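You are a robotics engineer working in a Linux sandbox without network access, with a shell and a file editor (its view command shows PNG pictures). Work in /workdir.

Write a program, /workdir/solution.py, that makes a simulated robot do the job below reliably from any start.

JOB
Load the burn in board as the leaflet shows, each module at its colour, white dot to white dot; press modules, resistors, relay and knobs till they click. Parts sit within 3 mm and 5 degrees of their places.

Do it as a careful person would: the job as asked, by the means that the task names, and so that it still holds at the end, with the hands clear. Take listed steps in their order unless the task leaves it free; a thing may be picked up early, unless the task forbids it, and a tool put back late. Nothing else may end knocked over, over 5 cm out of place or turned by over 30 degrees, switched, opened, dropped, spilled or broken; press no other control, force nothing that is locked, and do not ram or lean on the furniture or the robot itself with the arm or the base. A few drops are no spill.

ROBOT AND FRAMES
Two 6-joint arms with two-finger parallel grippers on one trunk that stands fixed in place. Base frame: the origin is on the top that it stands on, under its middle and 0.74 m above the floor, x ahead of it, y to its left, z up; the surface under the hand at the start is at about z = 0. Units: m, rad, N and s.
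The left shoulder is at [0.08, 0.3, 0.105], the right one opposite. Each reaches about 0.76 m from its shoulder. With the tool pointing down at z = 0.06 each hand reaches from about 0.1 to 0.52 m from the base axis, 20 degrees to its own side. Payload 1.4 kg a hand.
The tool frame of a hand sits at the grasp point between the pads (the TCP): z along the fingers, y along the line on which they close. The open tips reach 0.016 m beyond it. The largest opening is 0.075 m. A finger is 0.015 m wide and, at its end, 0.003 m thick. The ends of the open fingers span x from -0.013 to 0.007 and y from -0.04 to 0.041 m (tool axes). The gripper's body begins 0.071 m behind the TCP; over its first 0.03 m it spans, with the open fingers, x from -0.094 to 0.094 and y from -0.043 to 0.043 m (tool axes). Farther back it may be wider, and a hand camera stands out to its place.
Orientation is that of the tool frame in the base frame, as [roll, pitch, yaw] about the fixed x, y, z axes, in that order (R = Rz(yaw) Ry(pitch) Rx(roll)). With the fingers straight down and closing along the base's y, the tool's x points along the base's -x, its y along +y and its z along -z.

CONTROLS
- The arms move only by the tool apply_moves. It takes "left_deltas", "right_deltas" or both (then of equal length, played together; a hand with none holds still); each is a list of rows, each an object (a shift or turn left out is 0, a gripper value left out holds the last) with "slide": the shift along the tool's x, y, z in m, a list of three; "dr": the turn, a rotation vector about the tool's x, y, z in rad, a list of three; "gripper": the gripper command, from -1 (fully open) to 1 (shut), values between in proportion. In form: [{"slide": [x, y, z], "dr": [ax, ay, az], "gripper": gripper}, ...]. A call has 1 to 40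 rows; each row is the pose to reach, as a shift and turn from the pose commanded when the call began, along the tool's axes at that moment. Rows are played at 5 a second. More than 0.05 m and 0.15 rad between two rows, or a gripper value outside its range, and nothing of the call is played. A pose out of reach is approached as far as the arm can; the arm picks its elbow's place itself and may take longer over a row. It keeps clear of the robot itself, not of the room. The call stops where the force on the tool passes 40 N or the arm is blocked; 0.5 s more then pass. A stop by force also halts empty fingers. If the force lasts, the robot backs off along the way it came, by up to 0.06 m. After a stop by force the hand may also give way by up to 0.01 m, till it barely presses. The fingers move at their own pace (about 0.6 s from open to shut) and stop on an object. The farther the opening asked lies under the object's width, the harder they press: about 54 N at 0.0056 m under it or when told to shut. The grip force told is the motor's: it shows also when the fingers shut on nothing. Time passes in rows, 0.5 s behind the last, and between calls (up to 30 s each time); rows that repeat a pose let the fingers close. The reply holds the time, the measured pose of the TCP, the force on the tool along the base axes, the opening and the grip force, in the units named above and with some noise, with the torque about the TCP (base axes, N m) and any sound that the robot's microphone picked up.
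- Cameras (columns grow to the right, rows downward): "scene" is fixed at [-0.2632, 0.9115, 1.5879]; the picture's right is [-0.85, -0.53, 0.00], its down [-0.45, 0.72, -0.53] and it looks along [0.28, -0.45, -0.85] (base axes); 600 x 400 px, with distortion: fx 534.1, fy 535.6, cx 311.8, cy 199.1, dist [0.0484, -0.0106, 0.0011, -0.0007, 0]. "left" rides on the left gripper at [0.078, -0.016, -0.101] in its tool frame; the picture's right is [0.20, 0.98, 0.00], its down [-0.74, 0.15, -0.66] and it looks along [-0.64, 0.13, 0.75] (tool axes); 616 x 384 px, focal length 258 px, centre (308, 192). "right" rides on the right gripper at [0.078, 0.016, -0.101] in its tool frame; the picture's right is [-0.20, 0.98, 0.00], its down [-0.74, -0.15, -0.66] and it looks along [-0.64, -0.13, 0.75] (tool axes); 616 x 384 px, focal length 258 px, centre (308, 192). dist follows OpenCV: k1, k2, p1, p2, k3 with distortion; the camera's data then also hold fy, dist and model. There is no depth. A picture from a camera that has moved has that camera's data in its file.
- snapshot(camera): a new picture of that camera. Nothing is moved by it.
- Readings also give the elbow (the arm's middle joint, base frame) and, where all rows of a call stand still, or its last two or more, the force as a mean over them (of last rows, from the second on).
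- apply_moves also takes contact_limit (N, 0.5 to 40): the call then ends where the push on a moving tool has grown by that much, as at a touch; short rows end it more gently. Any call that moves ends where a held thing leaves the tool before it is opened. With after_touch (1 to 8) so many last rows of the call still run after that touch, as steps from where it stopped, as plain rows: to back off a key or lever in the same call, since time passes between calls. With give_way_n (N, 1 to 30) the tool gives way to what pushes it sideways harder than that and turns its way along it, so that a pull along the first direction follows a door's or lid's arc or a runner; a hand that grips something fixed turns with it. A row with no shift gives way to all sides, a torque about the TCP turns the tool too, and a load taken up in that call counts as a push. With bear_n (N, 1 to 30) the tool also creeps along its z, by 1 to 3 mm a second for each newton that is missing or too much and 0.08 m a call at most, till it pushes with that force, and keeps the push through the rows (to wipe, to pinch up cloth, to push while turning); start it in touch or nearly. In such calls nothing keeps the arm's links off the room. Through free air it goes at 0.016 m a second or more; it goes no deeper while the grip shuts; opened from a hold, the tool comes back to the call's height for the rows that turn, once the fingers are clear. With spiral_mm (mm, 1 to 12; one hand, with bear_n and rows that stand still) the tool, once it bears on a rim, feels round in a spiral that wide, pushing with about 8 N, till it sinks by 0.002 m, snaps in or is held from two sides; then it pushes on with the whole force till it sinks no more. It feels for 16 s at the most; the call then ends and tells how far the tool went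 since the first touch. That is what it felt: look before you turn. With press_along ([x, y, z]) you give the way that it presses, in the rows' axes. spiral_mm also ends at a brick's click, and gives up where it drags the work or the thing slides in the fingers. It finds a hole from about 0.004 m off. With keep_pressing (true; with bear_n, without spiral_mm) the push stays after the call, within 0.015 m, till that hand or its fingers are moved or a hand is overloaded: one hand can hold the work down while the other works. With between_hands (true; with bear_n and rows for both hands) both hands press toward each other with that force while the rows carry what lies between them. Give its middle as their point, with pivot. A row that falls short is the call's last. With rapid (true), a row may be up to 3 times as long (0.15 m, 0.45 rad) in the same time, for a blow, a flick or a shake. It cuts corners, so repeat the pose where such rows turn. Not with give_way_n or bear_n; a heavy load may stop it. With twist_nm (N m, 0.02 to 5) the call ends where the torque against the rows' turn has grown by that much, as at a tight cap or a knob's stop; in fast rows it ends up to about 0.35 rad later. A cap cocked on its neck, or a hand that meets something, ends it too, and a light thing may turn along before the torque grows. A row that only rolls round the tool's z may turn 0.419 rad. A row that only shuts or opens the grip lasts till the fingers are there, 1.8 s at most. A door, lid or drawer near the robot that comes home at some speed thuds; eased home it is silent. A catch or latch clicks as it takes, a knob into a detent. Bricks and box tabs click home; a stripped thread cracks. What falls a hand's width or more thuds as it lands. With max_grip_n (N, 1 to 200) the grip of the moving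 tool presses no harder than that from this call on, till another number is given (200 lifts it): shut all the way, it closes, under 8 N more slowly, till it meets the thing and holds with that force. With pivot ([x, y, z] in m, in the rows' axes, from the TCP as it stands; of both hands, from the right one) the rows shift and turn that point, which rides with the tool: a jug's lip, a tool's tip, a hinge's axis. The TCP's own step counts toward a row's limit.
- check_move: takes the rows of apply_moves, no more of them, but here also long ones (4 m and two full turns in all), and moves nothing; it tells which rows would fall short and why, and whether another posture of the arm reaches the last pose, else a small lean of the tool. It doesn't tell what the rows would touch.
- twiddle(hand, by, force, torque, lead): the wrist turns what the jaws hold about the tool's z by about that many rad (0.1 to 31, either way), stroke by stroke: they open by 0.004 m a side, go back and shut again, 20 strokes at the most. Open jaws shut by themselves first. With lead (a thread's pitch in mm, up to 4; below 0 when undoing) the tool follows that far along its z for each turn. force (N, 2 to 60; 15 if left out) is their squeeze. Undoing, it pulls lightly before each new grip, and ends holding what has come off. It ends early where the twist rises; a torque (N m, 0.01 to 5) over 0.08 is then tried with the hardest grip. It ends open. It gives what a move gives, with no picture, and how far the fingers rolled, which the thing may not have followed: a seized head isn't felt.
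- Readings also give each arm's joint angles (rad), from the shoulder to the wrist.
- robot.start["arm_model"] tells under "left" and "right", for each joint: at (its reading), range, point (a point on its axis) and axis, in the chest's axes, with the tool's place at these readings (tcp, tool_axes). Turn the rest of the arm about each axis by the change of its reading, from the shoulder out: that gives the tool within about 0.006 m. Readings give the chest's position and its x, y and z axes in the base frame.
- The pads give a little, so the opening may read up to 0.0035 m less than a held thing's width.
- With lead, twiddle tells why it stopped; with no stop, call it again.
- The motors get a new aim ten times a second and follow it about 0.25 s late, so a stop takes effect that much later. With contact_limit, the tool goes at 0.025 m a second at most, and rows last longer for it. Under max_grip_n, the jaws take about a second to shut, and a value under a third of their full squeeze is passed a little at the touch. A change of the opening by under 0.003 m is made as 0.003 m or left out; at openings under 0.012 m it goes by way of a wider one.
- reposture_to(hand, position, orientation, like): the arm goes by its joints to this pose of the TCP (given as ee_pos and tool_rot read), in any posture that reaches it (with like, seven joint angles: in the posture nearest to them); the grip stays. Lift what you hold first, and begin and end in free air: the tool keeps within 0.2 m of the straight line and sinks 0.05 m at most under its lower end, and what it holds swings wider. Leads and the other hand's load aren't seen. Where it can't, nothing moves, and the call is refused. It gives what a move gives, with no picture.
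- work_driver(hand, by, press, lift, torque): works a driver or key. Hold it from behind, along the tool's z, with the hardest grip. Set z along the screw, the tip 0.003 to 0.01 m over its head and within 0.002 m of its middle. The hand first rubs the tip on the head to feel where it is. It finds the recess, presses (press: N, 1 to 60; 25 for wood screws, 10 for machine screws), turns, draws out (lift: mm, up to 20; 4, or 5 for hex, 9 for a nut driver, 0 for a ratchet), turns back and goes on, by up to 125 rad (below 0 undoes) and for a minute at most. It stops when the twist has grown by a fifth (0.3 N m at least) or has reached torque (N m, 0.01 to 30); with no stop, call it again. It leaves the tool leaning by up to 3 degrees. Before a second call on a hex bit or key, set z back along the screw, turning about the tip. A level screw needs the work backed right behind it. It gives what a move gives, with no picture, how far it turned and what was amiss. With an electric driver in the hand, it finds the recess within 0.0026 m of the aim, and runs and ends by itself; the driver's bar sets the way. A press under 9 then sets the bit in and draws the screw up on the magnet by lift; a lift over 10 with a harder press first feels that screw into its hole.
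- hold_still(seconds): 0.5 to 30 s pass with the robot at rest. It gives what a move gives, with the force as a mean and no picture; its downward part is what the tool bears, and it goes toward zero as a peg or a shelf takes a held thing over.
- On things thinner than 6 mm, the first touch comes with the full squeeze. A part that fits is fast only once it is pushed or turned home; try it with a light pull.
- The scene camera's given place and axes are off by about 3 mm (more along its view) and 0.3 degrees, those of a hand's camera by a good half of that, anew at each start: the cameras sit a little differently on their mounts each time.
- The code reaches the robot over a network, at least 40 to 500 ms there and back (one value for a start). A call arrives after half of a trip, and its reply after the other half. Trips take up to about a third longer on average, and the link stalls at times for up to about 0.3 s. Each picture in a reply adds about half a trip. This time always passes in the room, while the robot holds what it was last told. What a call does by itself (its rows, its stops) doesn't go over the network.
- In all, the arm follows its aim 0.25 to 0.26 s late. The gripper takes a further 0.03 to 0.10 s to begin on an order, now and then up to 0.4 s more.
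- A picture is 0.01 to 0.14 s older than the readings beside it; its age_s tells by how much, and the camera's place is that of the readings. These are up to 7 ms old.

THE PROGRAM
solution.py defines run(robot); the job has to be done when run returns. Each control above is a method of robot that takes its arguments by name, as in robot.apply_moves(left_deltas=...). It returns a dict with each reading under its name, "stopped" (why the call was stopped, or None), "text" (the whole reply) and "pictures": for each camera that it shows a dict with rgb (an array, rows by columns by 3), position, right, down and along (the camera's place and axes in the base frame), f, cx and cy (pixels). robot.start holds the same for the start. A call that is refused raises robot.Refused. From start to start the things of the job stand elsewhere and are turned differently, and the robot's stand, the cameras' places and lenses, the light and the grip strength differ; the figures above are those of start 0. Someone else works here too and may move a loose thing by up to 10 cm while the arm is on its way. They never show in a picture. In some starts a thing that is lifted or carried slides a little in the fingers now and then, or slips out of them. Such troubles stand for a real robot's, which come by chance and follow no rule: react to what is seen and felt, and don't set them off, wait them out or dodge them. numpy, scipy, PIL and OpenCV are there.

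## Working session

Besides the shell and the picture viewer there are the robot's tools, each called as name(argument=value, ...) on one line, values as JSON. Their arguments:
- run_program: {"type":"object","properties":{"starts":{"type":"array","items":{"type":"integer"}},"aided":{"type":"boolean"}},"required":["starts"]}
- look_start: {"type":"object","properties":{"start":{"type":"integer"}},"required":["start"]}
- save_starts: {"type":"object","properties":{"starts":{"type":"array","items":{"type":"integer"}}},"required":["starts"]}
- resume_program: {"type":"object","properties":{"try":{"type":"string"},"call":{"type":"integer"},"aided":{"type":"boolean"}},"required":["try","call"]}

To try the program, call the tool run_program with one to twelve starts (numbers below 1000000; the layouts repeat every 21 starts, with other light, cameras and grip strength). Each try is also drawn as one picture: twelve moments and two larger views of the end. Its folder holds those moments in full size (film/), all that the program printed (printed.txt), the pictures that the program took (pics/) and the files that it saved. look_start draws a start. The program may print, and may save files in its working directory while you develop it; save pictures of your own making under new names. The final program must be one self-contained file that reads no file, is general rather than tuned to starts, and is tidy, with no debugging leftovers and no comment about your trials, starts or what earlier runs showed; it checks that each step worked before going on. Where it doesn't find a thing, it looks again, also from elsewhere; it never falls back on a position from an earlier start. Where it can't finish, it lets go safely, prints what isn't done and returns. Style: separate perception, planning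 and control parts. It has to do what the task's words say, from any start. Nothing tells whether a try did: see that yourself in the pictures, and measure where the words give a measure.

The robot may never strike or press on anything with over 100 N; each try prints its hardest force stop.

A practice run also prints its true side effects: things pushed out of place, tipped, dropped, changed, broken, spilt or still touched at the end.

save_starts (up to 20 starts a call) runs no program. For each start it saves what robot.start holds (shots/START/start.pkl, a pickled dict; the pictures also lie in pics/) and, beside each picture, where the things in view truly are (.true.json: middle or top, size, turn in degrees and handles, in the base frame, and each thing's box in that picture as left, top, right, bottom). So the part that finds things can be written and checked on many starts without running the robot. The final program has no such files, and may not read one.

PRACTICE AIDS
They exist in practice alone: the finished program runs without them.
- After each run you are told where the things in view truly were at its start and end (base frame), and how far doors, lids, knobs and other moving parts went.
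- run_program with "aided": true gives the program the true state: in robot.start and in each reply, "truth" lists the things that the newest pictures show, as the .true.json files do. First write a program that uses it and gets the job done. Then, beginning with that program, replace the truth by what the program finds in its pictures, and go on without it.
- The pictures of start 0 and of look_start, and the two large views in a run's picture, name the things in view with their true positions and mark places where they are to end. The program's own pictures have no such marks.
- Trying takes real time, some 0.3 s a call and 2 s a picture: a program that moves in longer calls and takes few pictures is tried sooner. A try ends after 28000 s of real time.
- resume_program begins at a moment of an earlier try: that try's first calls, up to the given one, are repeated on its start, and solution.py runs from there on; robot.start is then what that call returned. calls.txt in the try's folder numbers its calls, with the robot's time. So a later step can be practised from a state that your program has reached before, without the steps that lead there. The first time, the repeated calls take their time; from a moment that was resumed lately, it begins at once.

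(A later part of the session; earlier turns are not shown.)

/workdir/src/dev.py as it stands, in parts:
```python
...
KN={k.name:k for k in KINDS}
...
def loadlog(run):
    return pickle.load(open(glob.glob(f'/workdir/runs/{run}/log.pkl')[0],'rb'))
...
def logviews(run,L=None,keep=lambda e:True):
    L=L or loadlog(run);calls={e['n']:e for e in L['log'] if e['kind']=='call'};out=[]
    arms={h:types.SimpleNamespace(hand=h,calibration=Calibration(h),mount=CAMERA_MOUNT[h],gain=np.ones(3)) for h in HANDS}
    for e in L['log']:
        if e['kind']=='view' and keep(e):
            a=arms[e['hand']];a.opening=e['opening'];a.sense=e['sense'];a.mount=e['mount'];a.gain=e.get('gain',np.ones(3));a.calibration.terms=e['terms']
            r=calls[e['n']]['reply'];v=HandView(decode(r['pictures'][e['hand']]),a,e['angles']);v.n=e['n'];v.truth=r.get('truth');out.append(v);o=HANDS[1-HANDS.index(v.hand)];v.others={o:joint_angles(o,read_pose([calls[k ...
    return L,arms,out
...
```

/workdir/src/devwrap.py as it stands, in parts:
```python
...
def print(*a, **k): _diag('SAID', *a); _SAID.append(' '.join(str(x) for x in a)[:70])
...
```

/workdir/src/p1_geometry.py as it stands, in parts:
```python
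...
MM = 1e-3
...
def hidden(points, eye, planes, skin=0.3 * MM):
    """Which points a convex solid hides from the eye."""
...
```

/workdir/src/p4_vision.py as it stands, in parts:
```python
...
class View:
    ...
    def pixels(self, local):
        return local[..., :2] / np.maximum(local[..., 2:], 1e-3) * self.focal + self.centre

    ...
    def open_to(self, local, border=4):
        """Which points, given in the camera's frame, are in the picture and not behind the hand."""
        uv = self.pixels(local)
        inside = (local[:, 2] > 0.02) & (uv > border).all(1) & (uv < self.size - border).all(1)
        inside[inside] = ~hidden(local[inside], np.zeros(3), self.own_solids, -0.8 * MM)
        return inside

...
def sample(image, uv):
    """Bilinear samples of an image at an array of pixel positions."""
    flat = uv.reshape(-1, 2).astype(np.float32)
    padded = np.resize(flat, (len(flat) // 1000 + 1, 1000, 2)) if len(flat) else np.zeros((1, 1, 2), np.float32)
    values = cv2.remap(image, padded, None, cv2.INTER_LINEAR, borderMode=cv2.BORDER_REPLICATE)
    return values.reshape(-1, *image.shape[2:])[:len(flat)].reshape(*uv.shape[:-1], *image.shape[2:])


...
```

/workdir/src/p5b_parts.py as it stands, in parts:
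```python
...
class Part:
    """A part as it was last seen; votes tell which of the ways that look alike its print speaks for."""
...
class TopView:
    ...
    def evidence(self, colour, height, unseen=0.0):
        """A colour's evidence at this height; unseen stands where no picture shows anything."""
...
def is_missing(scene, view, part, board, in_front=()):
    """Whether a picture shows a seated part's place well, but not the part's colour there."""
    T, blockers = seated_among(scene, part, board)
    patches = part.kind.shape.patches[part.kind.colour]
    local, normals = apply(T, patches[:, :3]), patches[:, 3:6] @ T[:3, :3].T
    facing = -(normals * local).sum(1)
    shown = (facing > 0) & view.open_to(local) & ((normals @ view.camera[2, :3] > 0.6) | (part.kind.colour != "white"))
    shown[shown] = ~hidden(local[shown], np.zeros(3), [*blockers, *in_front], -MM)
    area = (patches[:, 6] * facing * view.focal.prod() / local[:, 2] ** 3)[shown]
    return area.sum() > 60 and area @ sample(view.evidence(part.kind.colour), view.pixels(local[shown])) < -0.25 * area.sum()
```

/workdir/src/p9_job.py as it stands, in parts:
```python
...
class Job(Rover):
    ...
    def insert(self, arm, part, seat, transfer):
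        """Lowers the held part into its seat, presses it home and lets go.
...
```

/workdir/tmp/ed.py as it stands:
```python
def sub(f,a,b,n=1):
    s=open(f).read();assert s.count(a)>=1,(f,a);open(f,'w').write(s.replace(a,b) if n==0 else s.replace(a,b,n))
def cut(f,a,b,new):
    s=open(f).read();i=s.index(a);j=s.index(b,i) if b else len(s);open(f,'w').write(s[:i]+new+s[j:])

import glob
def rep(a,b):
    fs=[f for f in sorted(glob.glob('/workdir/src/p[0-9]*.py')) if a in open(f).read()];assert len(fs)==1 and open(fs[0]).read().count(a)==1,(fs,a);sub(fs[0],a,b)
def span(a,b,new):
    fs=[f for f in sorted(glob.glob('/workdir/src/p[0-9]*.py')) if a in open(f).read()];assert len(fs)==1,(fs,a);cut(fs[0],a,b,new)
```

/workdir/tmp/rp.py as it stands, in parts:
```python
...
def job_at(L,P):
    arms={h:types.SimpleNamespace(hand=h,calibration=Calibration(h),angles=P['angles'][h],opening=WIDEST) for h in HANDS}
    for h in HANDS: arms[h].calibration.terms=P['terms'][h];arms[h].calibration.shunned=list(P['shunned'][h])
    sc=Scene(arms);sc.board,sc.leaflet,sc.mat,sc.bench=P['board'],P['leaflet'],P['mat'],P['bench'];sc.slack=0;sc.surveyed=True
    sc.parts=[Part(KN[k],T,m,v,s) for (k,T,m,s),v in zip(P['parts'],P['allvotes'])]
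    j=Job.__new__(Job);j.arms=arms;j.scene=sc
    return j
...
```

View /workdir/tmp/a.png

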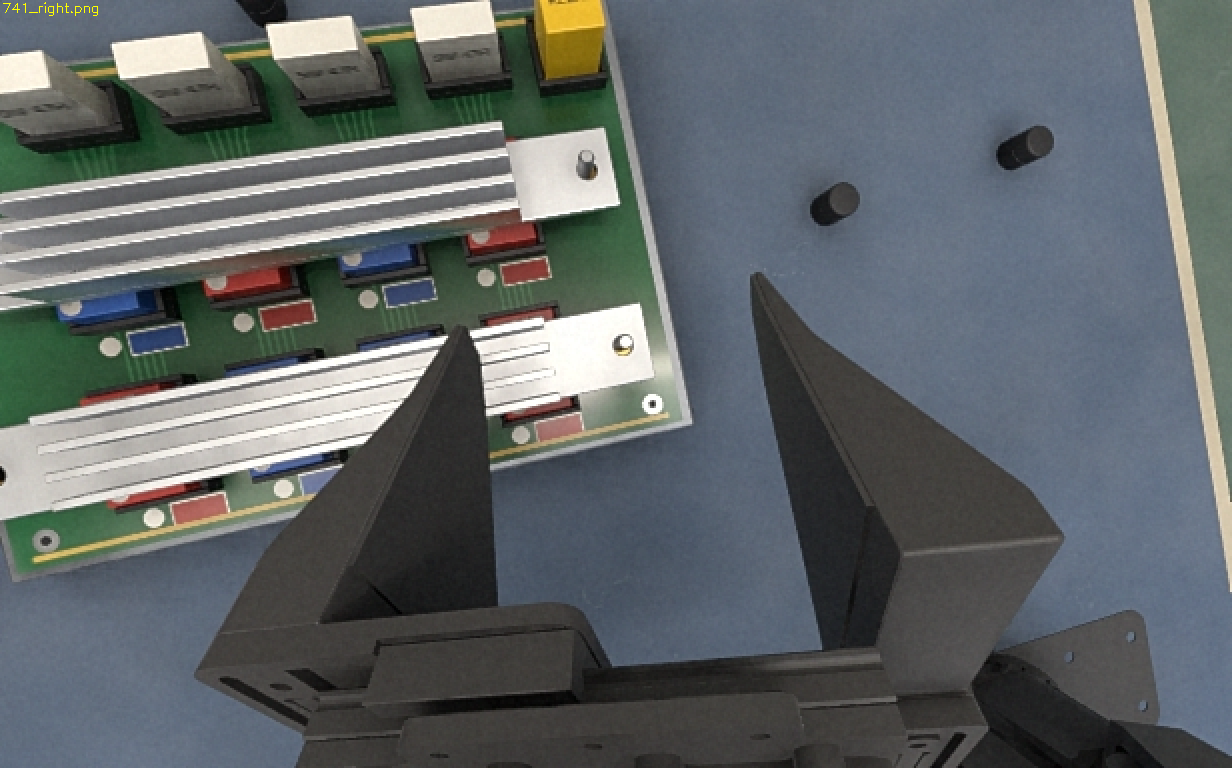

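```bash
cd /workdir && PYTHONPATH=tmp python - <<'E'
from ed import *
span('''    facing = -(normals * local).sum(1)
    shown = (facing > 0) & view.open_to(local) & ((normals''',None,'''    area = patches[:, 6] * np.maximum(-(normals * local).sum(1), 0) * view.focal.prod() / np.maximum(local[:, 2], 0.05) ** 3
    if part.kind.colour == "white":
        area *= normals @ view.camera[2, :3] > 0.6
    shown = (area > 0) & view.open_to(local)
    shown[shown] = ~hidden(local[shown], np.zeros(3), [*blockers, *in_front], -MM)
    if area[shown].sum() < max(60, 0.3 * area.sum()):
        return False
    return np.average(sample(view.evidence(part.kind.colour), view.pixels(local[shown])), weights=area[shown]) < -0.25
''')
E
tail -n 16 src/p5b_parts.py
cat > tmp/pres3.py <<'E'
import sys;sys.path.insert(0,'/workdir/src');sys.path.insert(0,'/workdir/tmp')
from rp import *
import collections
tot=collections.Counter();hit=collections.Counter()
for run in sys.argv[1:]:
    L=loadlog(run);PL=[e for e in L['log'] if e['kind']=='plan'];todo=[];held={};final=[(k,T) for k,T,m,s in PL[-1]['parts'] if s]
    for i,e in enumerate(L['log']):
        if e['kind']=='fit' and e['f']=='fit_held': held[e['n']]=e
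        if e['kind']=='view': V=e
        if e['kind']=='fit' and e['f']=='fit_loaded_board' and e['n'] not in held and V['by']=='look_from': todo.append(e)
    for e in todo:
        P=([p for p in PL if p['n']>=e['n']] or PL[-1:])[0]
        _,_,(v,)=logviews('',L,lambda x:x['n']==e['n']);j=job_at(None,P)
        for k,T in final:
            there=[p for p in j.scene.parts if p.seated and np.allclose(p.pose,T)]
            m=is_missing(j.scene,v,there[0] if there else Part(KN[k],T,1),e['pose']);tot[k,bool(there)]+=1;hit[k,bool(there)]+=m
            if there and m: print(run,e['n'],k)
print({k:(hit[k],tot[k]) for k in sorted(tot)})
E
python tmp/pres3.py $(ls runs | grep -E "^(029|030|031)") | sed 's/np.int64//g'
```

```text
    return fit_part(view, part.kind, T, level_doubt(part.pose, 0.5 * MM, 3 * MM, 0.4 * MM / part.kind.half.max(), 0.01), blockers)


def is_missing(scene, view, part, board, in_front=()):
    """Whether a picture shows a seated part's place well, but not the part's colour there."""
    T, blockers = seated_among(scene, part, board)
    patches = part.kind.shape.patches[part.kind.colour]
    local, normals = apply(T, patches[:, :3]), patches[:, 3:6] @ T[:3, :3].T
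    area = patches[:, 6] * np.maximum(-(normals * local).sum(1), 0) * view.focal.prod() / np.maximum(local[:, 2], 0.05) ** 3
    if part.kind.colour == "white":
        area *= normals @ view.camera[2, :3] > 0.6
    shown = (area > 0) & view.open_to(local)
    shown[shown] = ~hidden(local[shown], np.zeros(3), [*blockers, *in_front], -MM)
    if area[shown].sum() < max(60, 0.3 * area.sum()):
        return False
    return np.average(sample(view.evidence(part.kind.colour), view.pixels(local[shown])), weights=area[shown]) < -0.25
{('blue module', False): ((19), 20), ('blue module', True): ((0), 324), ('heat sink', False): ((63), 64), ('heat sink', True): ((0), 108), ('knob', False): ((157), 180), ('knob', True): ((0), 78), ('red module', False): ((17), 18), ('red module', True): ((0), 326), ('relay', False): ((3), 4), ('relay', True): ((0), 82), ('resistor', False): ((5), 6), ('resistor', True): ((0), 338)}
```

```bash
cd /workdir && ls && cat mk.sh fin.sh && ./mk.sh && python tmp/undef.py && wc -l src/p*.py
```

```text
fin.sh
final_v1.py
final_v2.py
mk.sh
pics
runs
shots
solution.py
src
src_bak1
src_bak2
src_bak3
src_bak4
src_bak5
src_bak6
src_bak7
src_bak8
start0
tmp
#!/bin/bash
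# mk.sh [extra main]  -> solution.py with development logging
cd /workdir; cat src/p[0-9]*.py $@ src/devwrap.py > solution.py; python -c "import ast;ast.parse(open('solution.py').read())"
#!/bin/bash
cd /workdir; cat src/p[0-9]*.py > solution.py; python -c "import ast;ast.parse(open('solution.py').read())"
undefined set()
unused []
write-only attributes set()
unknown attributes set()
   282 src/p1_geometry.py
   255 src/p2_models.py
   171 src/p3_kinematics.py
   252 src/p4_vision.py
   114 src/p5_perceive.py
   514 src/p5b_parts.py
   131 src/p6_paths.py
   275 src/p7_grips.py
   214 src/p8_arm.py
   653 src/p9_job.py
  2861 total
```

```bash
cd /workdir && ./fin.sh && cp solution.py final_v3.py && cp -r src src_bak9 && sed -n 1,420p solution.py
```

```text
"""Loads the burn in board as its leaflet shows.

The order is the leaflet's: resistors, relay, back row of modules, front row, heat sinks, knobs.
The file has four parts: geometry and models, perception, planning, control.
"""
import contextlib
import copy
import itertools
import re
from dataclasses import dataclass, field, replace
from functools import lru_cache

import cv2
import numpy as np
from scipy.optimize import least_squares
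from scipy.spatial import ConvexHull
from scipy.spatial.transform import Rotation

MM = 1e-3
DEG = np.pi / 180
HANDS = ("left", "right")
SIDE = {"left": 1, "right": -1}
UP = np.array([0.0, 0.0, 1.0])


# ======================================================================================
# Geometry: rigid poses as 4 x 4 matrices
# ======================================================================================

def pose(rotation=None, position=(0, 0, 0)):
    rotation = np.eye(3) if rotation is None else rotation
    T = np.tile(np.eye(4), np.broadcast_shapes(np.shape(rotation)[:-2], np.shape(position)[:-1]) + (1, 1))
    T[..., :3, :3], T[..., :3, 3] = rotation, position
    return T


def shift(x=0.0, y=0.0, z=0.0):
    return pose(None, (x, y, z))


def turn(axis, angle):
    """Poses turned about the x (0), y (1) or z (2) axis; the angle may be an array."""
    T = np.tile(np.eye(4), np.shape(angle) + (1, 1))
    i, j = (axis + 1) % 3, (axis + 2) % 3
    T[..., i, i] = T[..., j, j] = np.cos(angle)
    T[..., j, i] = np.sin(angle)
    T[..., i, j] = -T[..., j, i]
    return T


def planar(x, y, yaw, z=0.0):
    return shift(x, y, z) @ turn(2, yaw)


def inverse(T):
    back = T[..., :3, :3].swapaxes(-1, -2)
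    return pose(back, -(back @ T[..., :3, 3:])[..., 0])


def apply(T, points):
    """Moves points by a pose, or by each of a stack of poses."""
    return np.asarray(points) @ T[..., :3, :3].swapaxes(-1, -2) + (T[:3, 3] if T.ndim == 2 else T[..., None, :3, 3])


def from_vector(v):
    """Pose from a shift and a rotation vector."""
    v = np.array(v, float)
    return pose(Rotation.from_rotvec(v[..., 3:]).as_matrix(), v[..., :3])


def to_vector(T):
    return np.concatenate([T[..., :3, 3], Rotation.from_matrix(T[..., :3, :3]).as_rotvec()], axis=-1)


def between(A, B, share):
    """The pose that lies this share of the way from A to B."""
    return A @ from_vector(np.multiply.outer(share, to_vector(inverse(A) @ B)))


def gap(A, B):
    """Distance and angle between two poses."""
    cosine = ((A[..., :3, :3] * B[..., :3, :3]).sum((-1, -2)) - 1) / 2
    return np.linalg.norm(A[..., :3, 3] - B[..., :3, 3], axis=-1), np.arccos(np.clip(cosine, -1, 1))


def adjoint(T):
    """Turns a small move given in T's frame into the same move given in the outer frame."""
    R, (x, y, z) = T[:3, :3], T[:3, 3]
    return np.block([[R, np.array([[0, -z, y], [z, 0, -x], [-y, x, 0]]) @ R], [np.zeros((3, 3)), R]])


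def spread(*sigmas):
    """Information matrix of independent errors."""
    return np.diag(1 / np.square(sigmas))


def unit(v):
    v = np.asarray(v, float)
    return v / np.maximum(np.linalg.norm(v, axis=-1, keepdims=True), 1e-12)


def heading(v):
    return np.arctan2(v[..., 1], v[..., 0])


def levelled(T):
    """The same pose, tipped until its most upright axis is plumb."""
    k = np.argmax(np.abs(T[2, :3]))
    axis = T[:3, k] * np.sign(T[2, k])
    tip = unit(np.cross(axis, UP)) * np.arccos(np.clip(axis[2], -1, 1))
    return pose(Rotation.from_rotvec(tip).as_matrix() @ T[:3, :3], T[:3, 3])


class Shape:
    """A thing's convex solids, which hide and block, and its edges, which show in pictures.

    An edge sample holds a point, a tangent, the normals of the two faces that meet there, the way
    out of the marked area, the sign of the step in brightness that way (0 if unknown), and whether
    it lies on a round face, where it shows only as part of the outline.
    """

    PLANES = 10

    def __init__(self, spacing=2 * MM):
        self.spacing = spacing
        self.hulls = []
        self.planes = np.zeros((0, self.PLANES, 4))
        self.edges = np.zeros((0, 17))
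        self.patches = {}

    def solid(self, corners):
        corners = np.asarray(corners, float)
        planes = np.unique(ConvexHull(corners).equations.round(6), axis=0)
        planes = planes[np.arange(self.PLANES) % len(planes)]
        self.hulls.append(corners)
        self.planes = np.concatenate([self.planes, planes[None]])

    def line(self, a, b, n1, n2=None, out=None, step=0, smooth=False, count=None):
        a, b = np.asarray(a, float), np.asarray(b, float)
        n2 = n1 if n2 is None else n2
        out = unit(np.add(n1, n2)) if out is None else out
        count = count or max(1, int(np.linalg.norm(b - a) / self.spacing))
        points = a + np.outer((np.arange(count) + 0.5) / count, b - a)
        rest = np.r_[unit(b - a), n1, n2, out, step, smooth]
        self.edges = np.vstack([self.edges, np.hstack([points, np.tile(rest, (count, 1))])])

    def block(self, outline, z0, z1):
        """An upright solid whose edges are not used."""
        self.solid([(x, y, z) for x, y in outline[::max(1, len(outline) // 8)] for z in (z0, z1)])

    def prism(self, outline, z0, z1, top=True, foot=True, smooth=False, solid=True):
        """An upright prism with its edges, on a counter-clockwise outline."""
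        if solid:
            self.block(outline, z0, z1)
        following = np.roll(outline, -1, axis=0)
        normals = unit([(b[1] - a[1], a[0] - b[0], 0) for a, b in zip(outline, following)])
        for k, (a, b) in enumerate(zip(outline, following)):
            if top:
                self.line((*a, z1), (*b, z1), normals[k], UP)
            if foot:
                self.line((*a, z0), (*b, z0), normals[k], -UP)
            self.line((*a, z0), (*a, z1), normals[k], normals[k - 1], smooth=smooth)

    def mark(self, outline, z, step):
        """A flat mark that faces up; step is -1 if it is brighter than what lies around it."""
        outline = np.asarray(outline, float)
        for a, b in zip(outline, np.roll(outline, -1, axis=0)):
            self.line((*a, z), (*b, z), UP, out=unit((b[1] - a[1], a[0] - b[0], 0)), step=step)

    def paint(self, colour, points, normal, area):
        """Notes that these points of a face have a colour; a negative area says that they lack it."""
        points = np.asarray(points, float)
        rows = np.c_[points, np.broadcast_to(normal, points.shape), np.full(len(points), area)]
        self.patches[colour] = np.vstack([self.patches.get(colour, np.zeros((0, 7))), rows])

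    def paint_box(self, colour, low, high, faces="xyz", pitch=3.5 * MM, weight=1.0, spare=None):
        """Paints faces of a box, but not the points for which spare is true."""
        counts = np.maximum(np.round(np.subtract(high, low) / pitch), 1).astype(int)
        steps = np.subtract(high, low) / counts
        ticks = [a + (np.arange(n) + 0.5) * d for a, n, d in zip(low, counts, steps)]
        for axis, sign in itertools.product(range(3), (-1, 1)):
            if "xyz"[axis] in faces or "- +"[sign + 1] + "XYZ"[axis] in faces:
                grid = [[high[k] if sign > 0 else low[k]] if k == axis else ticks[k] for k in range(3)]
                points = np.array(list(itertools.product(*grid)))
                points = points if spare is None else points[~spare(points)]
                self.paint(colour, points, np.eye(3)[axis] * sign, weight * np.prod(np.delete(steps, axis)))

    def include(self, other, T, with_edges):
        """Takes in another shape that stands at T; what lies under that loses its colour."""
        planes, turned = moved_planes(other.planes, T), np.kron(np.eye(4), T[:3, :3].T)
        for colour, rows in self.patches.items():
            self.patches[colour] = rows[~hidden(rows[:, :3], 10 * UP, planes, -MM)]
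        for colour, rows in other.patches.items():
            self.paint(colour, apply(T, rows[:, :3]), rows[:, 3:6] @ T[:3, :3].T, rows[:, 6])
        edges = np.c_[apply(T, other.edges[:, :3]), other.edges[:, 3:15] @ turned, other.edges[:, 15:]]
        self.edges = np.vstack([self.edges, edges]) if with_edges else self.edges
        self.planes = np.concatenate([self.planes, planes])
        self.hulls += [apply(T, corners) for corners in other.hulls]


def circle(x, y, radius, count):
    angles = np.arange(count) * 2 * np.pi / count
    radius = radius * 2 / (1 + np.cos(np.pi / count))
    return np.c_[x + radius * np.cos(angles), y + radius * np.sin(angles)]


def rectangle(x, y, width, depth):
    return np.array([(-1, -1), (1, -1), (1, 1), (-1, 1)]) * (width / 2, depth / 2) + (x, y)


def moved_planes(planes, T):
    normals = planes[..., :3] @ T[:3, :3].T
    return np.concatenate([normals, planes[..., 3:] - normals @ T[:3, 3:]], axis=-1)


def hidden(points, eye, planes, skin=0.3 * MM):
    """Which points a convex solid hides from the eye."""
    result = np.zeros(len(points), bool)
    for solid in planes:
        at_point = points @ solid[:, :3].T + solid[:, 3] + skin
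        at_eye = solid[:, :3] @ eye + solid[:, 3] + skin
        near = np.flatnonzero(~(at_point[:, at_eye > 0] > 0).any(1))
        at_point = at_point[near]
        crossing = at_point / (at_point - at_eye + 1e-12)
        enter = np.where(at_point > 0, crossing, 0).max(1, initial=0)
        leave = np.where(at_eye > 0, crossing, 1).min(1, initial=1)
        result[near[enter < leave]] = True
    return result


class Terrain:
    """How high things stand, on a grid of 1 mm, and the same with everything widened by a margin."""

    CORNER = np.array([-0.15, -0.8])
    CELLS = np.array([1000, 1600])
    STEP = 0.1 * MM

    def __init__(self, things, ground=None):
        self.heights = np.zeros(self.CELLS, np.int16) if ground is None else ground.heights.copy()
        self.widened = {}
        for shape, T in things:
            self.add(shape, T)

    def add(self, shape, T):
        for corners, planes in zip(shape.hulls, moved_planes(shape.planes, T)):
            corners = apply(T, corners)
            cells = np.round((corners[:, :2] - self.CORNER) / MM).astype(np.int32)
            low, high = np.clip(cells.min(0), 0, self.CELLS - 1), np.clip(cells.max(0) + 1, 1, self.CELLS)
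            inside = np.zeros(high - low, np.uint8)
            cv2.fillConvexPoly(inside, cv2.convexHull(np.ascontiguousarray((cells - low)[:, ::-1], np.int32)), 1)
            x, y = (np.arange(a, b) * MM + origin for a, b, origin in zip(low, high, self.CORNER))
            top = np.full(inside.shape, corners[:, 2].max())
            for a, b, c, d in planes[(planes[:, 2] > 0.1) & (planes[:, 2] < 0.9999)]:
                top = np.minimum(top, -(a * x[:, None] + b * y + d) / c)
            window = self.heights[low[0]:high[0], low[1]:high[1]]
            np.maximum(window, np.round(np.maximum(top, 0) * inside / self.STEP), out=window, casting="unsafe")

    def height(self, points, margin_mm=0):
        """The greatest height within an even number of millimetres of each point."""
        if margin_mm not in self.widened:
            start = max((m for m in self.widened if m < margin_mm), default=0)
            heights = self.widened.get(start, self.heights)
            for element in (cv2.MORPH_RECT, cv2.MORPH_CROSS):
                heights = cv2.dilate(heights, cv2.getStructuringElement(element, (3, 3)), iterations=(margin_mm - start) // 2)
            self.widened[margin_mm] = heights
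        cells = np.clip(np.nan_to_num((points[..., :2] - self.CORNER) / MM + 0.5), 0, self.CELLS - 1).astype(np.int32)
        return self.widened[margin_mm][cells[..., 0], cells[..., 1]] * self.STEP

    def clears(self, points, beside_mm, above_mm):
        """Whether all points of each set keep these distances from everything."""
        return (points[..., 2] > self.height(points, beside_mm) + above_mm * MM).all(-1)


def surface_points(corners, spacing):
    """Points all over a convex solid, about this far apart."""
    points = [corners]
    for a, b, c in corners[ConvexHull(corners).simplices]:
        n = int(max(np.linalg.norm(b - a), np.linalg.norm(c - a), np.linalg.norm(c - b)) / spacing * 1.5) + 1
        u, v = (np.array(np.triu_indices(n + 1)) / n)[..., None]
        points.append(a + u * (b - a) + (1 - v) * (c - a))
    points = np.vstack(points)
    return points[np.unique(np.round(points / spacing), axis=0, return_index=True)[1]]


# ======================================================================================
# Models of the things, in millimetres where they are given as plain numbers
# ======================================================================================

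BOARD_TOP = 20 * MM
COLUMNS = np.array([-72, -24, 24, 72]) * MM
ROWS = np.array([16, -52]) * MM
RESISTOR_ROW, RELAY_COLUMN, POST_COLUMN = 72 * MM, 114 * MM, 108 * MM
SOCKET_FLOOR, SOCKET_RIM, SOCKET_WALL = 4 * MM, 9 * MM, 3.4 * MM
POST_SHOULDER, PIN_TOP = 21 * MM, 37 * MM
MARK_OFFSET, DOT_OFFSET, PATCH_OFFSET = -28.4 * MM, -10.5 * MM, 6 * MM
FINGER_TIP = 15 * MM
WIDEST = 75 * MM
BENCH_BACK, BENCH_SIDE, MAT_TOP = 0.37, 0.51, 6 * MM
BENCH_COLOUR = np.array([80, 90, 102])


def mm(*values):
    return np.array(values, float) * MM


def board_shape():
    """The empty board: x runs along its rows, y from its front to its back, z is 0 on the green top."""
    board = Shape(6 * MM)
    sockets = [(x, y, *mm(26, 40), 9 * MM, 9, -0.2 * MM) for y in ROWS for x in COLUMNS]
    sockets += [(x, RESISTOR_ROW, *mm(28, 12), 10 * MM, 2, -0.9 * MM) for x in COLUMNS]
    sockets += [(RELAY_COLUMN, RESISTOR_ROW, *mm(22, 22), 7 * MM, 5, 0.4 * MM)]
    x, y = np.mgrid[-129:130:6, -87:92:6].reshape(2, -1) * MM
    face = np.c_[x, y, 0 * x] + np.random.default_rng(0).uniform(-2, 2, (len(x), 3)) * mm(1, 1, 0)
    black, marked = np.zeros(len(face), bool), np.zeros(len(face), bool)
    for x, y, width, depth, contact_x, contacts, contact_y in sockets:
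        outer = np.array([width, depth]) + 2 * SOCKET_WALL
        board.prism(rectangle(x, y, *outer), 0, SOCKET_RIM, solid=False)
        for side in (-1, 1):
            board.block(rectangle(x + side * (outer[0] - 3 * MM) / 2, y, 3 * MM, outer[1]), 0, SOCKET_RIM)
            board.block(rectangle(x, y + side * (outer[1] - 3 * MM) / 2, outer[0], 3 * MM), 0, SOCKET_RIM)
            for step in (np.arange(contacts) - (contacts - 1) / 2) * 4.2 * MM:
                board.mark(rectangle(x + side * contact_x, y + contact_y + step, *mm(4.35, 1.82)), SOCKET_FLOOR, -1)
        black |= (np.abs(face[:, :2] - (x, y)) < outer / 2).all(1)
    for x, y in itertools.product(COLUMNS, ROWS):
        board.mark(circle(x + DOT_OFFSET, y + MARK_OFFSET, 3.73 * MM, 12), 0, -1)
        board.mark(rectangle(x + PATCH_OFFSET, y + MARK_OFFSET, *mm(21.2, 10.6)), 0, -1)
        marked |= (np.abs(face[:, :2] - (x + MM, y + MARK_OFFSET)) < mm(15.5, 5)).all(1)
    for x, y in mm((-120, 80), (120, -80), (-120, -80)):
        board.mark(circle(x, y, 4.6 * MM, 12), 0, -1)
    for y in mm(90, -86.15):
        board.mark(rectangle(0, y, *mm(252, 2.3)), 0, -1)
    board.prism(rectangle(*mm(0, 1.85, 263.9, 183.8)), -MM, 0, foot=False)
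    board.prism(rectangle(*mm(0, 1, 274.9, 188.9)), -BOARD_TOP, -2.9 * MM, foot=False)
    board.spacing = 1.5 * MM
    for x, y in itertools.product((-POST_COLUMN, POST_COLUMN), ROWS):
        board.prism(circle(x, y, 2.95 * MM, 16), *mm(26, 35.5), top=False, foot=False, smooth=True, solid=False)
        board.block(circle(x, y, 5.3 * MM, 8), 0, POST_SHOULDER)
        board.block(circle(x, y, 2.9 * MM, 8), POST_SHOULDER, PIN_TOP - 0.3 * MM)
    board.paint("green", face[~black & ~marked], UP, 36 * MM ** 2)
    board.paint("socket", face[black] + 5 * MM * UP, UP, 36 * MM ** 2)
    return board


@lru_cache(maxsize=None)
def hand_shape(opening_mm):
    """The gripper in its tool frame; its edges are the outline of the fingers as its camera sees them."""
    hand = Shape(2.5 * MM)
    sections = [(14.4, -6, 2.6), (-13, -29, 7.4), (-52, -68, 23.7), (-72, -94, 28)]
    for side in (-1, 1):
        def point(x, out, z):
            return mm(x, side * (opening_mm / 2 + out), z)

        for pair in zip(sections, sections[1:]):
            hand.solid([point(x, out, z) for z, back, thick in pair for x in (6.6, back) for out in (0, thick)])
        outer = [point(6.43, 2.57, 13.66), point(6.43, 7.37, -12.99), point(6.43, 23.66, -52)]
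        inner = [point(6.43, 0, 14.31), point(-5.17, 0, 14.31), point(-20.23, 0.11, -3), point(-44.87, 1.9, -30)]
        for corners, outward in ((outer, side), (inner, -side)):
            for a, b in zip(corners, corners[1:]):
                hand.line(a, b, (1, 0, 0), out=(0, outward, 0), step=1)
    hand.block(rectangle(*mm(-46, 0, 110, 86)), -0.12, -0.06)
    return hand


@dataclass
class Lettering:
    """A line of print on a part, or a knob's hole: its frame, with z out of the face, and its half length and height."""
    text: str
    frame: np.ndarray
    half: np.ndarray


@dataclass(eq=False)
class Kind:
    """A kind of part. Its frame lies at its middle, with the axes of the board once it is in place.

    same_use holds the turns after which it still fits its seat, same_look those that only its print
    tells apart, lies the ways it can lie on the bench; entry is how far it goes into its seat.
    """
    name: str
    colour: str
    half: np.ndarray
    shape: Shape
    count: int
    same_use: np.ndarray
    same_look: np.ndarray
    lies: np.ndarray
    entry: float
    lettering: Lettering = None


FACES_UP = np.array([np.eye(4), turn(0, -np.pi / 2), turn(1, np.pi / 2), turn(0, np.pi / 2), turn(1, -np.pi / 2), turn(0, np.pi)]).round()


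def box_turns(half):
    """The turns that map a box with these half sizes onto itself, the identity first."""
    turns = pose(Rotation.create_group("O").as_matrix().round(), np.zeros(3))
    turns = turns[np.argsort(-np.trace(turns, axis1=1, axis2=2), kind="stable")]
    return turns[np.abs(np.abs(turns[:, :3, :3]) @ half - half).max(1) < 0.5 * MM]


def module_shape(colour):
    shape = Shape(2.5 * MM)
    body, lid, dot = rectangle(*mm(0, 0, 26, 40)), rectangle(*mm(0, 3.58, 16.5, 27.6)), mm(-8.08, -15.43)
    shape.block(body, *mm(-8.5, 3.5))
    shape.prism(body, *mm(-7.4, 3.4), solid=False)
    shape.block(lid, *mm(3.5, 8.3))
    shape.mark(lid, 8.05 * MM, -1)
    shape.mark(circle(*dot, 3.57 * MM, 12), 4.25 * MM, -1)

    def covered(points):
        under_lid = (np.abs(points[:, :2] - mm(0, 3.6)) < mm(9.5, 15)).all(1)
        return (points[:, 2] > 3.4 * MM) & (under_lid | (np.linalg.norm(points[:, :2] - dot, axis=1) < 4 * MM))

    shape.paint_box(colour, mm(-13, -20, -8.5), mm(13, 20, 3.5), spare=covered)
    shape.paint_box("pale", mm(-8.3, -10.2, 3.5), mm(8.3, 17.4, 8.3), "+Z")
    shape.paint("white", np.c_[circle(*dot, 2 * MM, 4), [4.25 * MM] * 4], UP, 20 * MM ** 2)
    return shape


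def plain_shape(colour, half):
```

run_program(starts=[99,100,101,102,103,104])

```text
start 99: the program ran to its end; ended at 1344 s after 756 calls; force stops 0; side effects: none; picture: runs/032_start99/film.png
truly, at the start (base frame, m): heat sink middle [0.483, -0.126, 0.011], turned 95.0 degrees; heat sink middle [0.293, -0.221, 0.011], turned 10.0 degrees; red hybrid module middle [0.304, 0.301, 0.015], turned 44.0 degrees; blue hybrid module middle [0.271, 0.161, 0.015], turned -92.0 degrees; blue hybrid module middle [0.354, 0.374, 0.009], turned 20.0 degrees; red hybrid module middle [0.401, 0.188, 0.015], turned -1.0 degrees; blue hybrid module middle [0.46, 0.153, 0.015], turned -92.0 degrees; red hybrid module middle [0.543, 0.299, 0.009], turned -159.0 degrees; blue hybrid module middle [0.273, 0.219, 0.015], turned -92.0 degrees; red hybrid module middle [0.334, 0.158, 0.015], turned -92.0 degrees; load resistor middle [0.48, 0.039, 0.006], turned 5.0 degrees; load resistor middle [0.206, 0.024, 0.006], turned -109.0 degrees; load resistor middle [0.271, 0.389, 0.006], turned -164.0 degrees; load resistor middle [0.498, 0.22, 0.01], turned 21.0 degrees; push knob middle [0.214, -0.045, 0.009], turned 142.0 degrees; push knob middle [0.448, -0.352, 0.009], turned 76.0 degrees
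truly, at the end (base frame, m): heat sink middle [0.362, -0.031, 0.052], turned -90.0 degrees; heat sink middle [0.294, -0.03, 0.052], turned 90.0 degrees; red hybrid module middle [0.294, 0.042, 0.033], turned -90.0 degrees; blue hybrid module middle [0.362, -0.054, 0.033], turned -90.0 degrees; blue hybrid module middle [0.362, 0.042, 0.033], turned -89.0 degrees; red hybrid module middle [0.362, -0.102, 0.033], turned -90.0 degrees; blue hybrid module middle [0.294, -0.054, 0.033], turned -90.0 degrees; red hybrid module middle [0.362, -0.006, 0.033], turned -90.0 degrees; blue hybrid module middle [0.294, -0.006, 0.033], turned -90.0 degrees; red hybrid module middle [0.294, -0.102, 0.032], turned -90.0 degrees; load resistor middle [0.418, -0.054, 0.038], turned -90.0 degrees; load resistor middle [0.418, -0.102, 0.038], turned -90.0 degrees; load resistor middle [0.418, 0.042, 0.038], turned 90.0 degrees; load resistor middle [0.418, -0.006, 0.038], turned -90.0 degrees; push knob middle [0.362, 0.078, 0.056], turned -137.0 degrees; push knob middle [0.362, -0.138, 0.056], turned 109.0 degrees
relay 1: the right arm fell short: row 16 (row 16: the arm would meet the robot's body; short by 0.002 m and 0.052 rad)
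blue module 3: the blue module has slid too far in the fingers
the board is loaded

start 100: the program ran to its end; ended at 1441 s after 772 calls; force stops 0; side effects: none; picture: runs/032_start100/film.png
truly, at the start (base frame, m): heat sink middle [0.332, -0.258, 0.011], turned 5.0 degrees; heat sink middle [0.37, -0.369, 0.011], turned 3.0 degrees; red hybrid module middle [0.298, 0.175, 0.015], turned -90.0 degrees; blue hybrid module middle [0.091, 0.031, 0.009], turned -36.0 degrees; blue hybrid module middle [0.361, 0.175, 0.015], turned 90.0 degrees; red hybrid module middle [0.361, 0.117, 0.015], turned -90.0 degrees; blue hybrid module middle [0.431, 0.042, 0.009], turned 96.0 degrees; red hybrid module middle [0.424, 0.175, 0.015], turned 90.0 degrees; blue hybrid module middle [0.066, 0.148, 0.009], turned -138.0 degrees; red hybrid module middle [0.298, 0.117, 0.015], turned -90.0 degrees; load resistor middle [0.312, 0.267, 0.01], turned -1.0 degrees; load resistor middle [0.437, -0.068, 0.006], turned -157.0 degrees; load resistor middle [0.13, -0.072, 0.006], turned 100.0 degrees; push knob middle [0.132, -0.144, 0.009], turned -12.0 degrees; push knob middle [0.267, -0.452, 0.009], turned 56.0 degrees; push knob middle [0.439, -0.113, 0.009], turned -114.0 degrees
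truly, at the end (base frame, m): heat sink middle [0.311, -0.081, 0.052], turned 90.0 degrees; heat sink middle [0.245, -0.08, 0.052], turned 90.0 degrees; red hybrid module middle [0.244, -0.008, 0.033], turned -90.0 degrees; blue hybrid module middle [0.312, -0.104, 0.033], turned -90.0 degrees; blue hybrid module middle [0.312, -0.008, 0.033], turned -90.0 degrees; red hybrid module middle [0.244, -0.152, 0.033], turned -90.0 degrees; blue hybrid module middle [0.244, -0.104, 0.033], turned -90.0 degrees; red hybrid module middle [0.312, -0.056, 0.033], turned -89.0 degrees; blue hybrid module middle [0.244, -0.056, 0.033], turned -90.0 degrees; red hybrid module middle [0.312, -0.152, 0.033], turned -90.0 degrees; load resistor middle [0.368, -0.008, 0.038], turned 90.0 degrees; load resistor middle [0.368, -0.056, 0.038], turned -90.0 degrees; load resistor middle [0.368, -0.152, 0.038], turned -89.0 degrees; load resistor middle [0.368, -0.104, 0.038], turned -90.0 degrees; push knob middle [0.244, 0.028, 0.056], turned 7.0 degrees; push knob middle [0.244, -0.188, 0.056], turned 131.0 degrees
resistor 2: the resistor is not where it was
the board is loaded

start 101: the program ran to its end; ended at 5003 s after 2020 calls; force stops 0; side effects: none; picture: runs/032_start101/film.png
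truly, at the start (base frame, m): heat sink middle [0.34, -0.198, 0.011], turned -8.0 degrees; heat sink middle [0.264, -0.295, 0.011], turned -1.0 degrees; red hybrid module middle [0.423, 0.367, 0.009], turned 22.0 degrees; blue hybrid module middle [0.285, 0.167, 0.015], turned -90.0 degrees; blue hybrid module middle [0.411, 0.225, 0.015], turned 90.0 degrees; red hybrid module middle [0.411, 0.167, 0.015], turned -90.0 degrees; blue hybrid module middle [0.482, 0.144, 0.015], turned -148.0 degrees; red hybrid module middle [0.498, 0.21, 0.015], turned 7.0 degrees; blue hybrid module middle [0.264, 0.237, 0.015], turned -1.0 degrees; red hybrid module middle [0.348, 0.167, 0.015], turned -90.0 degrees; load resistor middle [0.63, 0.272, 0.006], turned -3.0 degrees; load resistor middle [0.593, 0.216, 0.006], turned -155.0 degrees; load resistor middle [0.152, 0.029, 0.006], turned 150.0 degrees; load resistor middle [0.176, 0.382, 0.006], turned -170.0 degrees; push knob middle [0.449, -0.387, 0.009], turned 108.0 degrees; push knob middle [0.172, -0.02, 0.009], turned 173.0 degrees
truly, at the end (base frame, m): heat sink middle [0.363, -0.031, 0.052], turned 90.0 degrees; heat sink middle [0.294, -0.029, 0.052], turned 90.0 degrees; red hybrid module middle [0.294, 0.042, 0.033], turned -89.0 degrees; blue hybrid module middle [0.362, -0.054, 0.033], turned -90.0 degrees; blue hybrid module middle [0.294, -0.006, 0.033], turned -90.0 degrees; red hybrid module middle [0.294, -0.102, 0.033], turned -90.0 degrees; blue hybrid module middle [0.294, -0.054, 0.033], turned -90.0 degrees; red hybrid module middle [0.362, -0.006, 0.033], turned -89.0 degrees; blue hybrid module middle [0.362, 0.042, 0.033], turned -90.0 degrees; red hybrid module middle [0.362, -0.102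, 0.033], turned -89.0 degrees; load resistor middle [0.418, 0.042, 0.038], turned -90.0 degrees; load resistor middle [0.418, -0.006, 0.038], turned 90.0 degrees; load resistor middle [0.418, -0.054, 0.038], turned -90.0 degrees; load resistor middle [0.141, 0.31, 0.006], turned -171.0 degrees; push knob middle [0.362, -0.138, 0.056], turned 112.0 degrees; push knob middle [0.362, 0.078, 0.056], turned -100.0 degrees
resistor 1: the resistor is not where it was
resistor 1: no clear way for the right arm
resistor 3: the left arm fell short: row 1 (row 1: the arm would meet the robot's body; short by 0.007 m and 0.017 rad)
resistor 3: the part has slipped from the left hand
resistor 4: no resistor is found within reach
resistor 4: no resistor is found within reach
resistor 4: no resistor is found within reach
resistor 4: no resistor is found within reach
resistor 4: no resistor is found within reach
resistor 4: no resistor is found within reach
resistor 4: no resistor is found within reach
resistor 4: no resistor is found within reach
resistor 4: no resistor is found within reach
resistor 4: no resistor is found within reach
resistor 4: no resistor is found within reach
resistor 4: no resistor is found within reach
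resistor 4: no resistor is found within reach
resistor 4: no resistor is found within reach
resistor 4: no resistor is found within reach
resistor 4: no resistor is found within reach
resistor 4: no resistor is found within reach
resistor 4: no resistor is found within reach
resistor 4: no resistor is found within reach
resistor 4: no resistor is found within reach
resistor 4: no resistor is found within reach
resistor 4: no resistor is found within reach
resistor 4: no resistor is found within reach
resistor 4: the resistor is not where it was
not done: resistor 4

start 102: the program ran to its end; ended at 1601 s after 816 calls; force stops 0; side effects: none; picture: runs/032_start102/film.png
truly, at the start (base frame, m): heat sink middle [0.356, -0.225, 0.011], turned -1.0 degrees; heat sink middle [0.189, -0.447, 0.011], turned -179.0 degrees; red hybrid module middle [0.392, 0.282, 0.015], turned 52.0 degrees; blue hybrid module middle [0.208, 0.006, 0.009], turned -106.0 degrees; blue hybrid module middle [0.411, 0.225, 0.015], turned 90.0 degrees; red hybrid module middle [0.411, 0.167, 0.015], turned -90.0 degrees; blue hybrid module middle [0.469, 0.134, 0.013], turned 177.0 degrees; red hybrid module middle [0.661, 0.235, 0.009], turned -123.0 degrees; blue hybrid module middle [0.2, 0.151, 0.009], turned 175.0 degrees; red hybrid module middle [0.348, 0.167, 0.015], turned -90.0 degrees; load resistor middle [0.38, 0.369, 0.006], turned 86.0 degrees; load resistor middle [0.496, 0.074, 0.006], turned -68.0 degrees; load resistor middle [0.598, 0.281, 0.006], turned -132.0 degrees; load resistor middle [0.345, 0.221, 0.012], turned 135.0 degrees; push knob middle [0.481, -0.337, 0.009], turned 13.0 degrees; push knob middle [0.324, -0.374, 0.009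], turned -45.0 degrees
truly, at the end (base frame, m): heat sink middle [0.362, -0.029, 0.052], turned 90.0 degrees; heat sink middle [0.293, -0.029, 0.052], turned -90.0 degrees; red hybrid module middle [0.362, -0.006, 0.033], turned -90.0 degrees; blue hybrid module middle [0.294, -0.054, 0.033], turned -90.0 degrees; blue hybrid module middle [0.362, 0.042, 0.033], turned -90.0 degrees; red hybrid module middle [0.362, -0.102, 0.033], turned -90.0 degrees; blue hybrid module middle [0.362, -0.054, 0.032], turned -90.0 degrees; red hybrid module middle [0.294, -0.102, 0.033], turned -90.0 degrees; blue hybrid module middle [0.294, -0.006, 0.033], turned -90.0 degrees; red hybrid module middle [0.294, 0.042, 0.033], turned -90.0 degrees; load resistor middle [0.418, 0.042, 0.038], turned -90.0 degrees; load resistor middle [0.418, -0.102, 0.038], turned 91.0 degrees; load resistor middle [0.418, -0.006, 0.038], turned 90.0 degrees; load resistor middle [0.418, -0.054, 0.038], turned 91.0 degrees; push knob middle [0.294, 0.078, 0.056], turned -90.0 degrees; push knob middle [0.294, -0.138, 0.056], turned -3.0 degrees
resistor 1: the part has slipped from the left hand
relay 1: the right arm fell short: row 26 (row 26: the arm would meet the robot's body; short by 0.003 m and 0.07 rad)
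red module 4: no red module is found within reach
heat sink 2: the heat sink is not home
the board is loaded

start 103: the program ran to its end; ended at 1579 s after 754 calls; force stops 0; side effects: none; picture: runs/032_start103/film.png
truly, at the start (base frame, m): heat sink middle [0.379, -0.259, 0.011], turned -6.0 degrees; heat sink middle [0.176, -0.375, 0.011], turned 73.0 degrees; red hybrid module middle [0.348, 0.225, 0.015], turned -90.0 degrees; blue hybrid module middle [0.188, 0.032, 0.009], turned -169.0 degrees; blue hybrid module middle [0.411, 0.225, 0.015], turned 90.0 degrees; red hybrid module middle [0.427, 0.175, 0.015], turned 64.0 degrees; blue hybrid module middle [0.494, 0.105, 0.009], turned 146.0 degrees; red hybrid module middle [0.474, 0.225, 0.015], turned 90.0 degrees; blue hybrid module middle [0.25, 0.227, 0.014], turned 144.0 degrees; red hybrid module middle [0.348, 0.167, 0.015], turned -90.0 degrees; load resistor middle [0.419, 0.369, 0.006], turned 110.0 degrees; load resistor middle [0.417, 0.272, 0.012], turned 89.0 degrees; load resistor middle [0.503, 0.386, 0.006], turned 94.0 degrees; load resistor middle [0.497, -0.009, 0.006], turned 10.0 degrees; push knob middle [0.269, -0.363, 0.009], turned 109.0 degrees; push knob middle [0.346, -0.452, 0.009], turned 117.0 degrees
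truly, at the end (base frame, m): heat sink middle [0.363, -0.031, 0.052], turned 90.0 degrees; heat sink middle [0.294, -0.031, 0.052], turned -90.0 degrees; red hybrid module middle [0.294, 0.042, 0.033], turned -90.0 degrees; blue hybrid module middle [0.294, -0.054, 0.033], turned -90.0 degrees; blue hybrid module middle [0.294, -0.006, 0.033], turned -90.0 degrees; red hybrid module middle [0.362, -0.102, 0.033], turned -90.0 degrees; blue hybrid module middle [0.362, -0.054, 0.033], turned -90.0 degrees; red hybrid module middle [0.362, -0.006, 0.033], turned -90.0 degrees; blue hybrid module middle [0.362, 0.042, 0.033], turned -90.0 degrees; red hybrid module middle [0.294, -0.102, 0.033], turned -90.0 degrees; load resistor middle [0.418, -0.006, 0.038], turned 90.0 degrees; load resistor middle [0.418, -0.054, 0.038], turned 90.0 degrees; load resistor middle [0.418, 0.042, 0.038], turned 90.0 degrees; load resistor middle [0.418, -0.102, 0.038], turned -90.0 degrees; push knob middle [0.362, -0.138, 0.056], turned 161.0 degrees; push knob middle [0.294, -0.138, 0.056], turned 152.0 degrees
the board is loaded

start 104: the program ran to its end; ended at 1730 s after 867 calls; force stops 0; side effects: none; picture: runs/032_start104/film.png
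truly, at the start (base frame, m): heat sink middle [0.389, -0.196, 0.011], turned 165.0 degrees; heat sink middle [0.316, -0.353, 0.011], turned -19.0 degrees; red hybrid module middle [0.357, 0.335, 0.015], turned -86.0 degrees; blue hybrid module middle [0.309, 0.268, 0.015], turned 174.0 degrees; blue hybrid module middle [0.419, 0.34, 0.015], turned 94.0 degrees; red hybrid module middle [0.423, 0.282, 0.015], turned -86.0 degrees; blue hybrid module middle [0.467, 0.205, 0.009], turned -147.0 degrees; red hybrid module middle [0.51, 0.319, 0.015], turned -94.0 degrees; blue hybrid module middle [0.217, 0.421, 0.009], turned 127.0 degrees; red hybrid module middle [0.361, 0.277, 0.015], turned -86.0 degrees; load resistor middle [0.155, 0.316, 0.006], turned -96.0 degrees; load resistor middle [0.574, 0.398, 0.006], turned -55.0 degrees; load resistor middle [0.477, 0.107, 0.006], turned -50.0 degrees; load resistor middle [0.59, 0.328, 0.006], turned 166.0 degrees; push knob middle [0.206, 0.073, 0.009], turned 166.0 degrees; push knob middle [0.429, -0.268, 0.009], turned 24.0 degrees
truly, at the end (base frame, m): heat sink middle [0.362, 0.071, 0.052], turned -90.0 degrees; heat sink middle [0.294, 0.07, 0.052], turned 90.0 degrees; red hybrid module middle [0.294, 0.142, 0.033], turned -90.0 degrees; blue hybrid module middle [0.362, 0.046, 0.033], turned -90.0 degrees; blue hybrid module middle [0.294, 0.094, 0.033], turned -90.0 degrees; red hybrid module middle [0.362, -0.002, 0.033], turned -90.0 degrees; blue hybrid module middle [0.294, 0.046, 0.033], turned -90.0 degrees; red hybrid module middle [0.362, 0.094, 0.033], turned -91.0 degrees; blue hybrid module middle [0.362, 0.142, 0.033], turned -90.0 degrees; red hybrid module middle [0.294, -0.002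, 0.033], turned -90.0 degrees; load resistor middle [0.418, -0.002, 0.038], turned -91.0 degrees; load resistor middle [0.418, 0.142, 0.038], turned -90.0 degrees; load resistor middle [0.418, 0.046, 0.038], turned -90.0 degrees; load resistor middle [0.418, 0.094, 0.038], turned 90.0 degrees; push knob middle [0.362, 0.178, 0.056], turned -156.0 degrees; push knob middle [0.362, -0.038, 0.056], turned 141.0 degrees
resistor 3: the left arm fell short: stopped in row 28 (left hand): the arm was blocked (arm near the robot's body); the commanded pose is now the measured one
resistor 3: the left arm fell short: row 2 (row 2: the arm would meet the robot's body; short by 0.014 m and 0.017 rad)
resistor 3: the fingers did not close on the resistor
resistor 3: the left arm fell short: row 17 (row 17: the arm would meet the robot's body; short by 0.004 m and 0.017 rad)
resistor 3: the left arm fell short: row 21 (row 21: the arm would meet the robot's body; short by 0.004 m and 0.017 rad)
resistor 3: the fingers did not close on the resistor
resistor 3: the left arm fell short: row 21 (row 21: the arm would meet the robot's body; short by 0.003 m and 0.017 rad)
resistor 3: the fingers did not close on the resistor
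resistor 4: the left arm fell short: row 21 (row 21: the arm would meet the robot's body; short by 0.01 m and 0.017 rad)
resistor 4: the fingers did not close on the resistor
resistor 4: the left arm fell short: row 22 (row 22: the arm would meet the robot's body; short by 0.012 m and 0.035 rad)
resistor 3: the part has slipped from the left hand
heat sink 1: the heat sink is not home
the board is loaded
```

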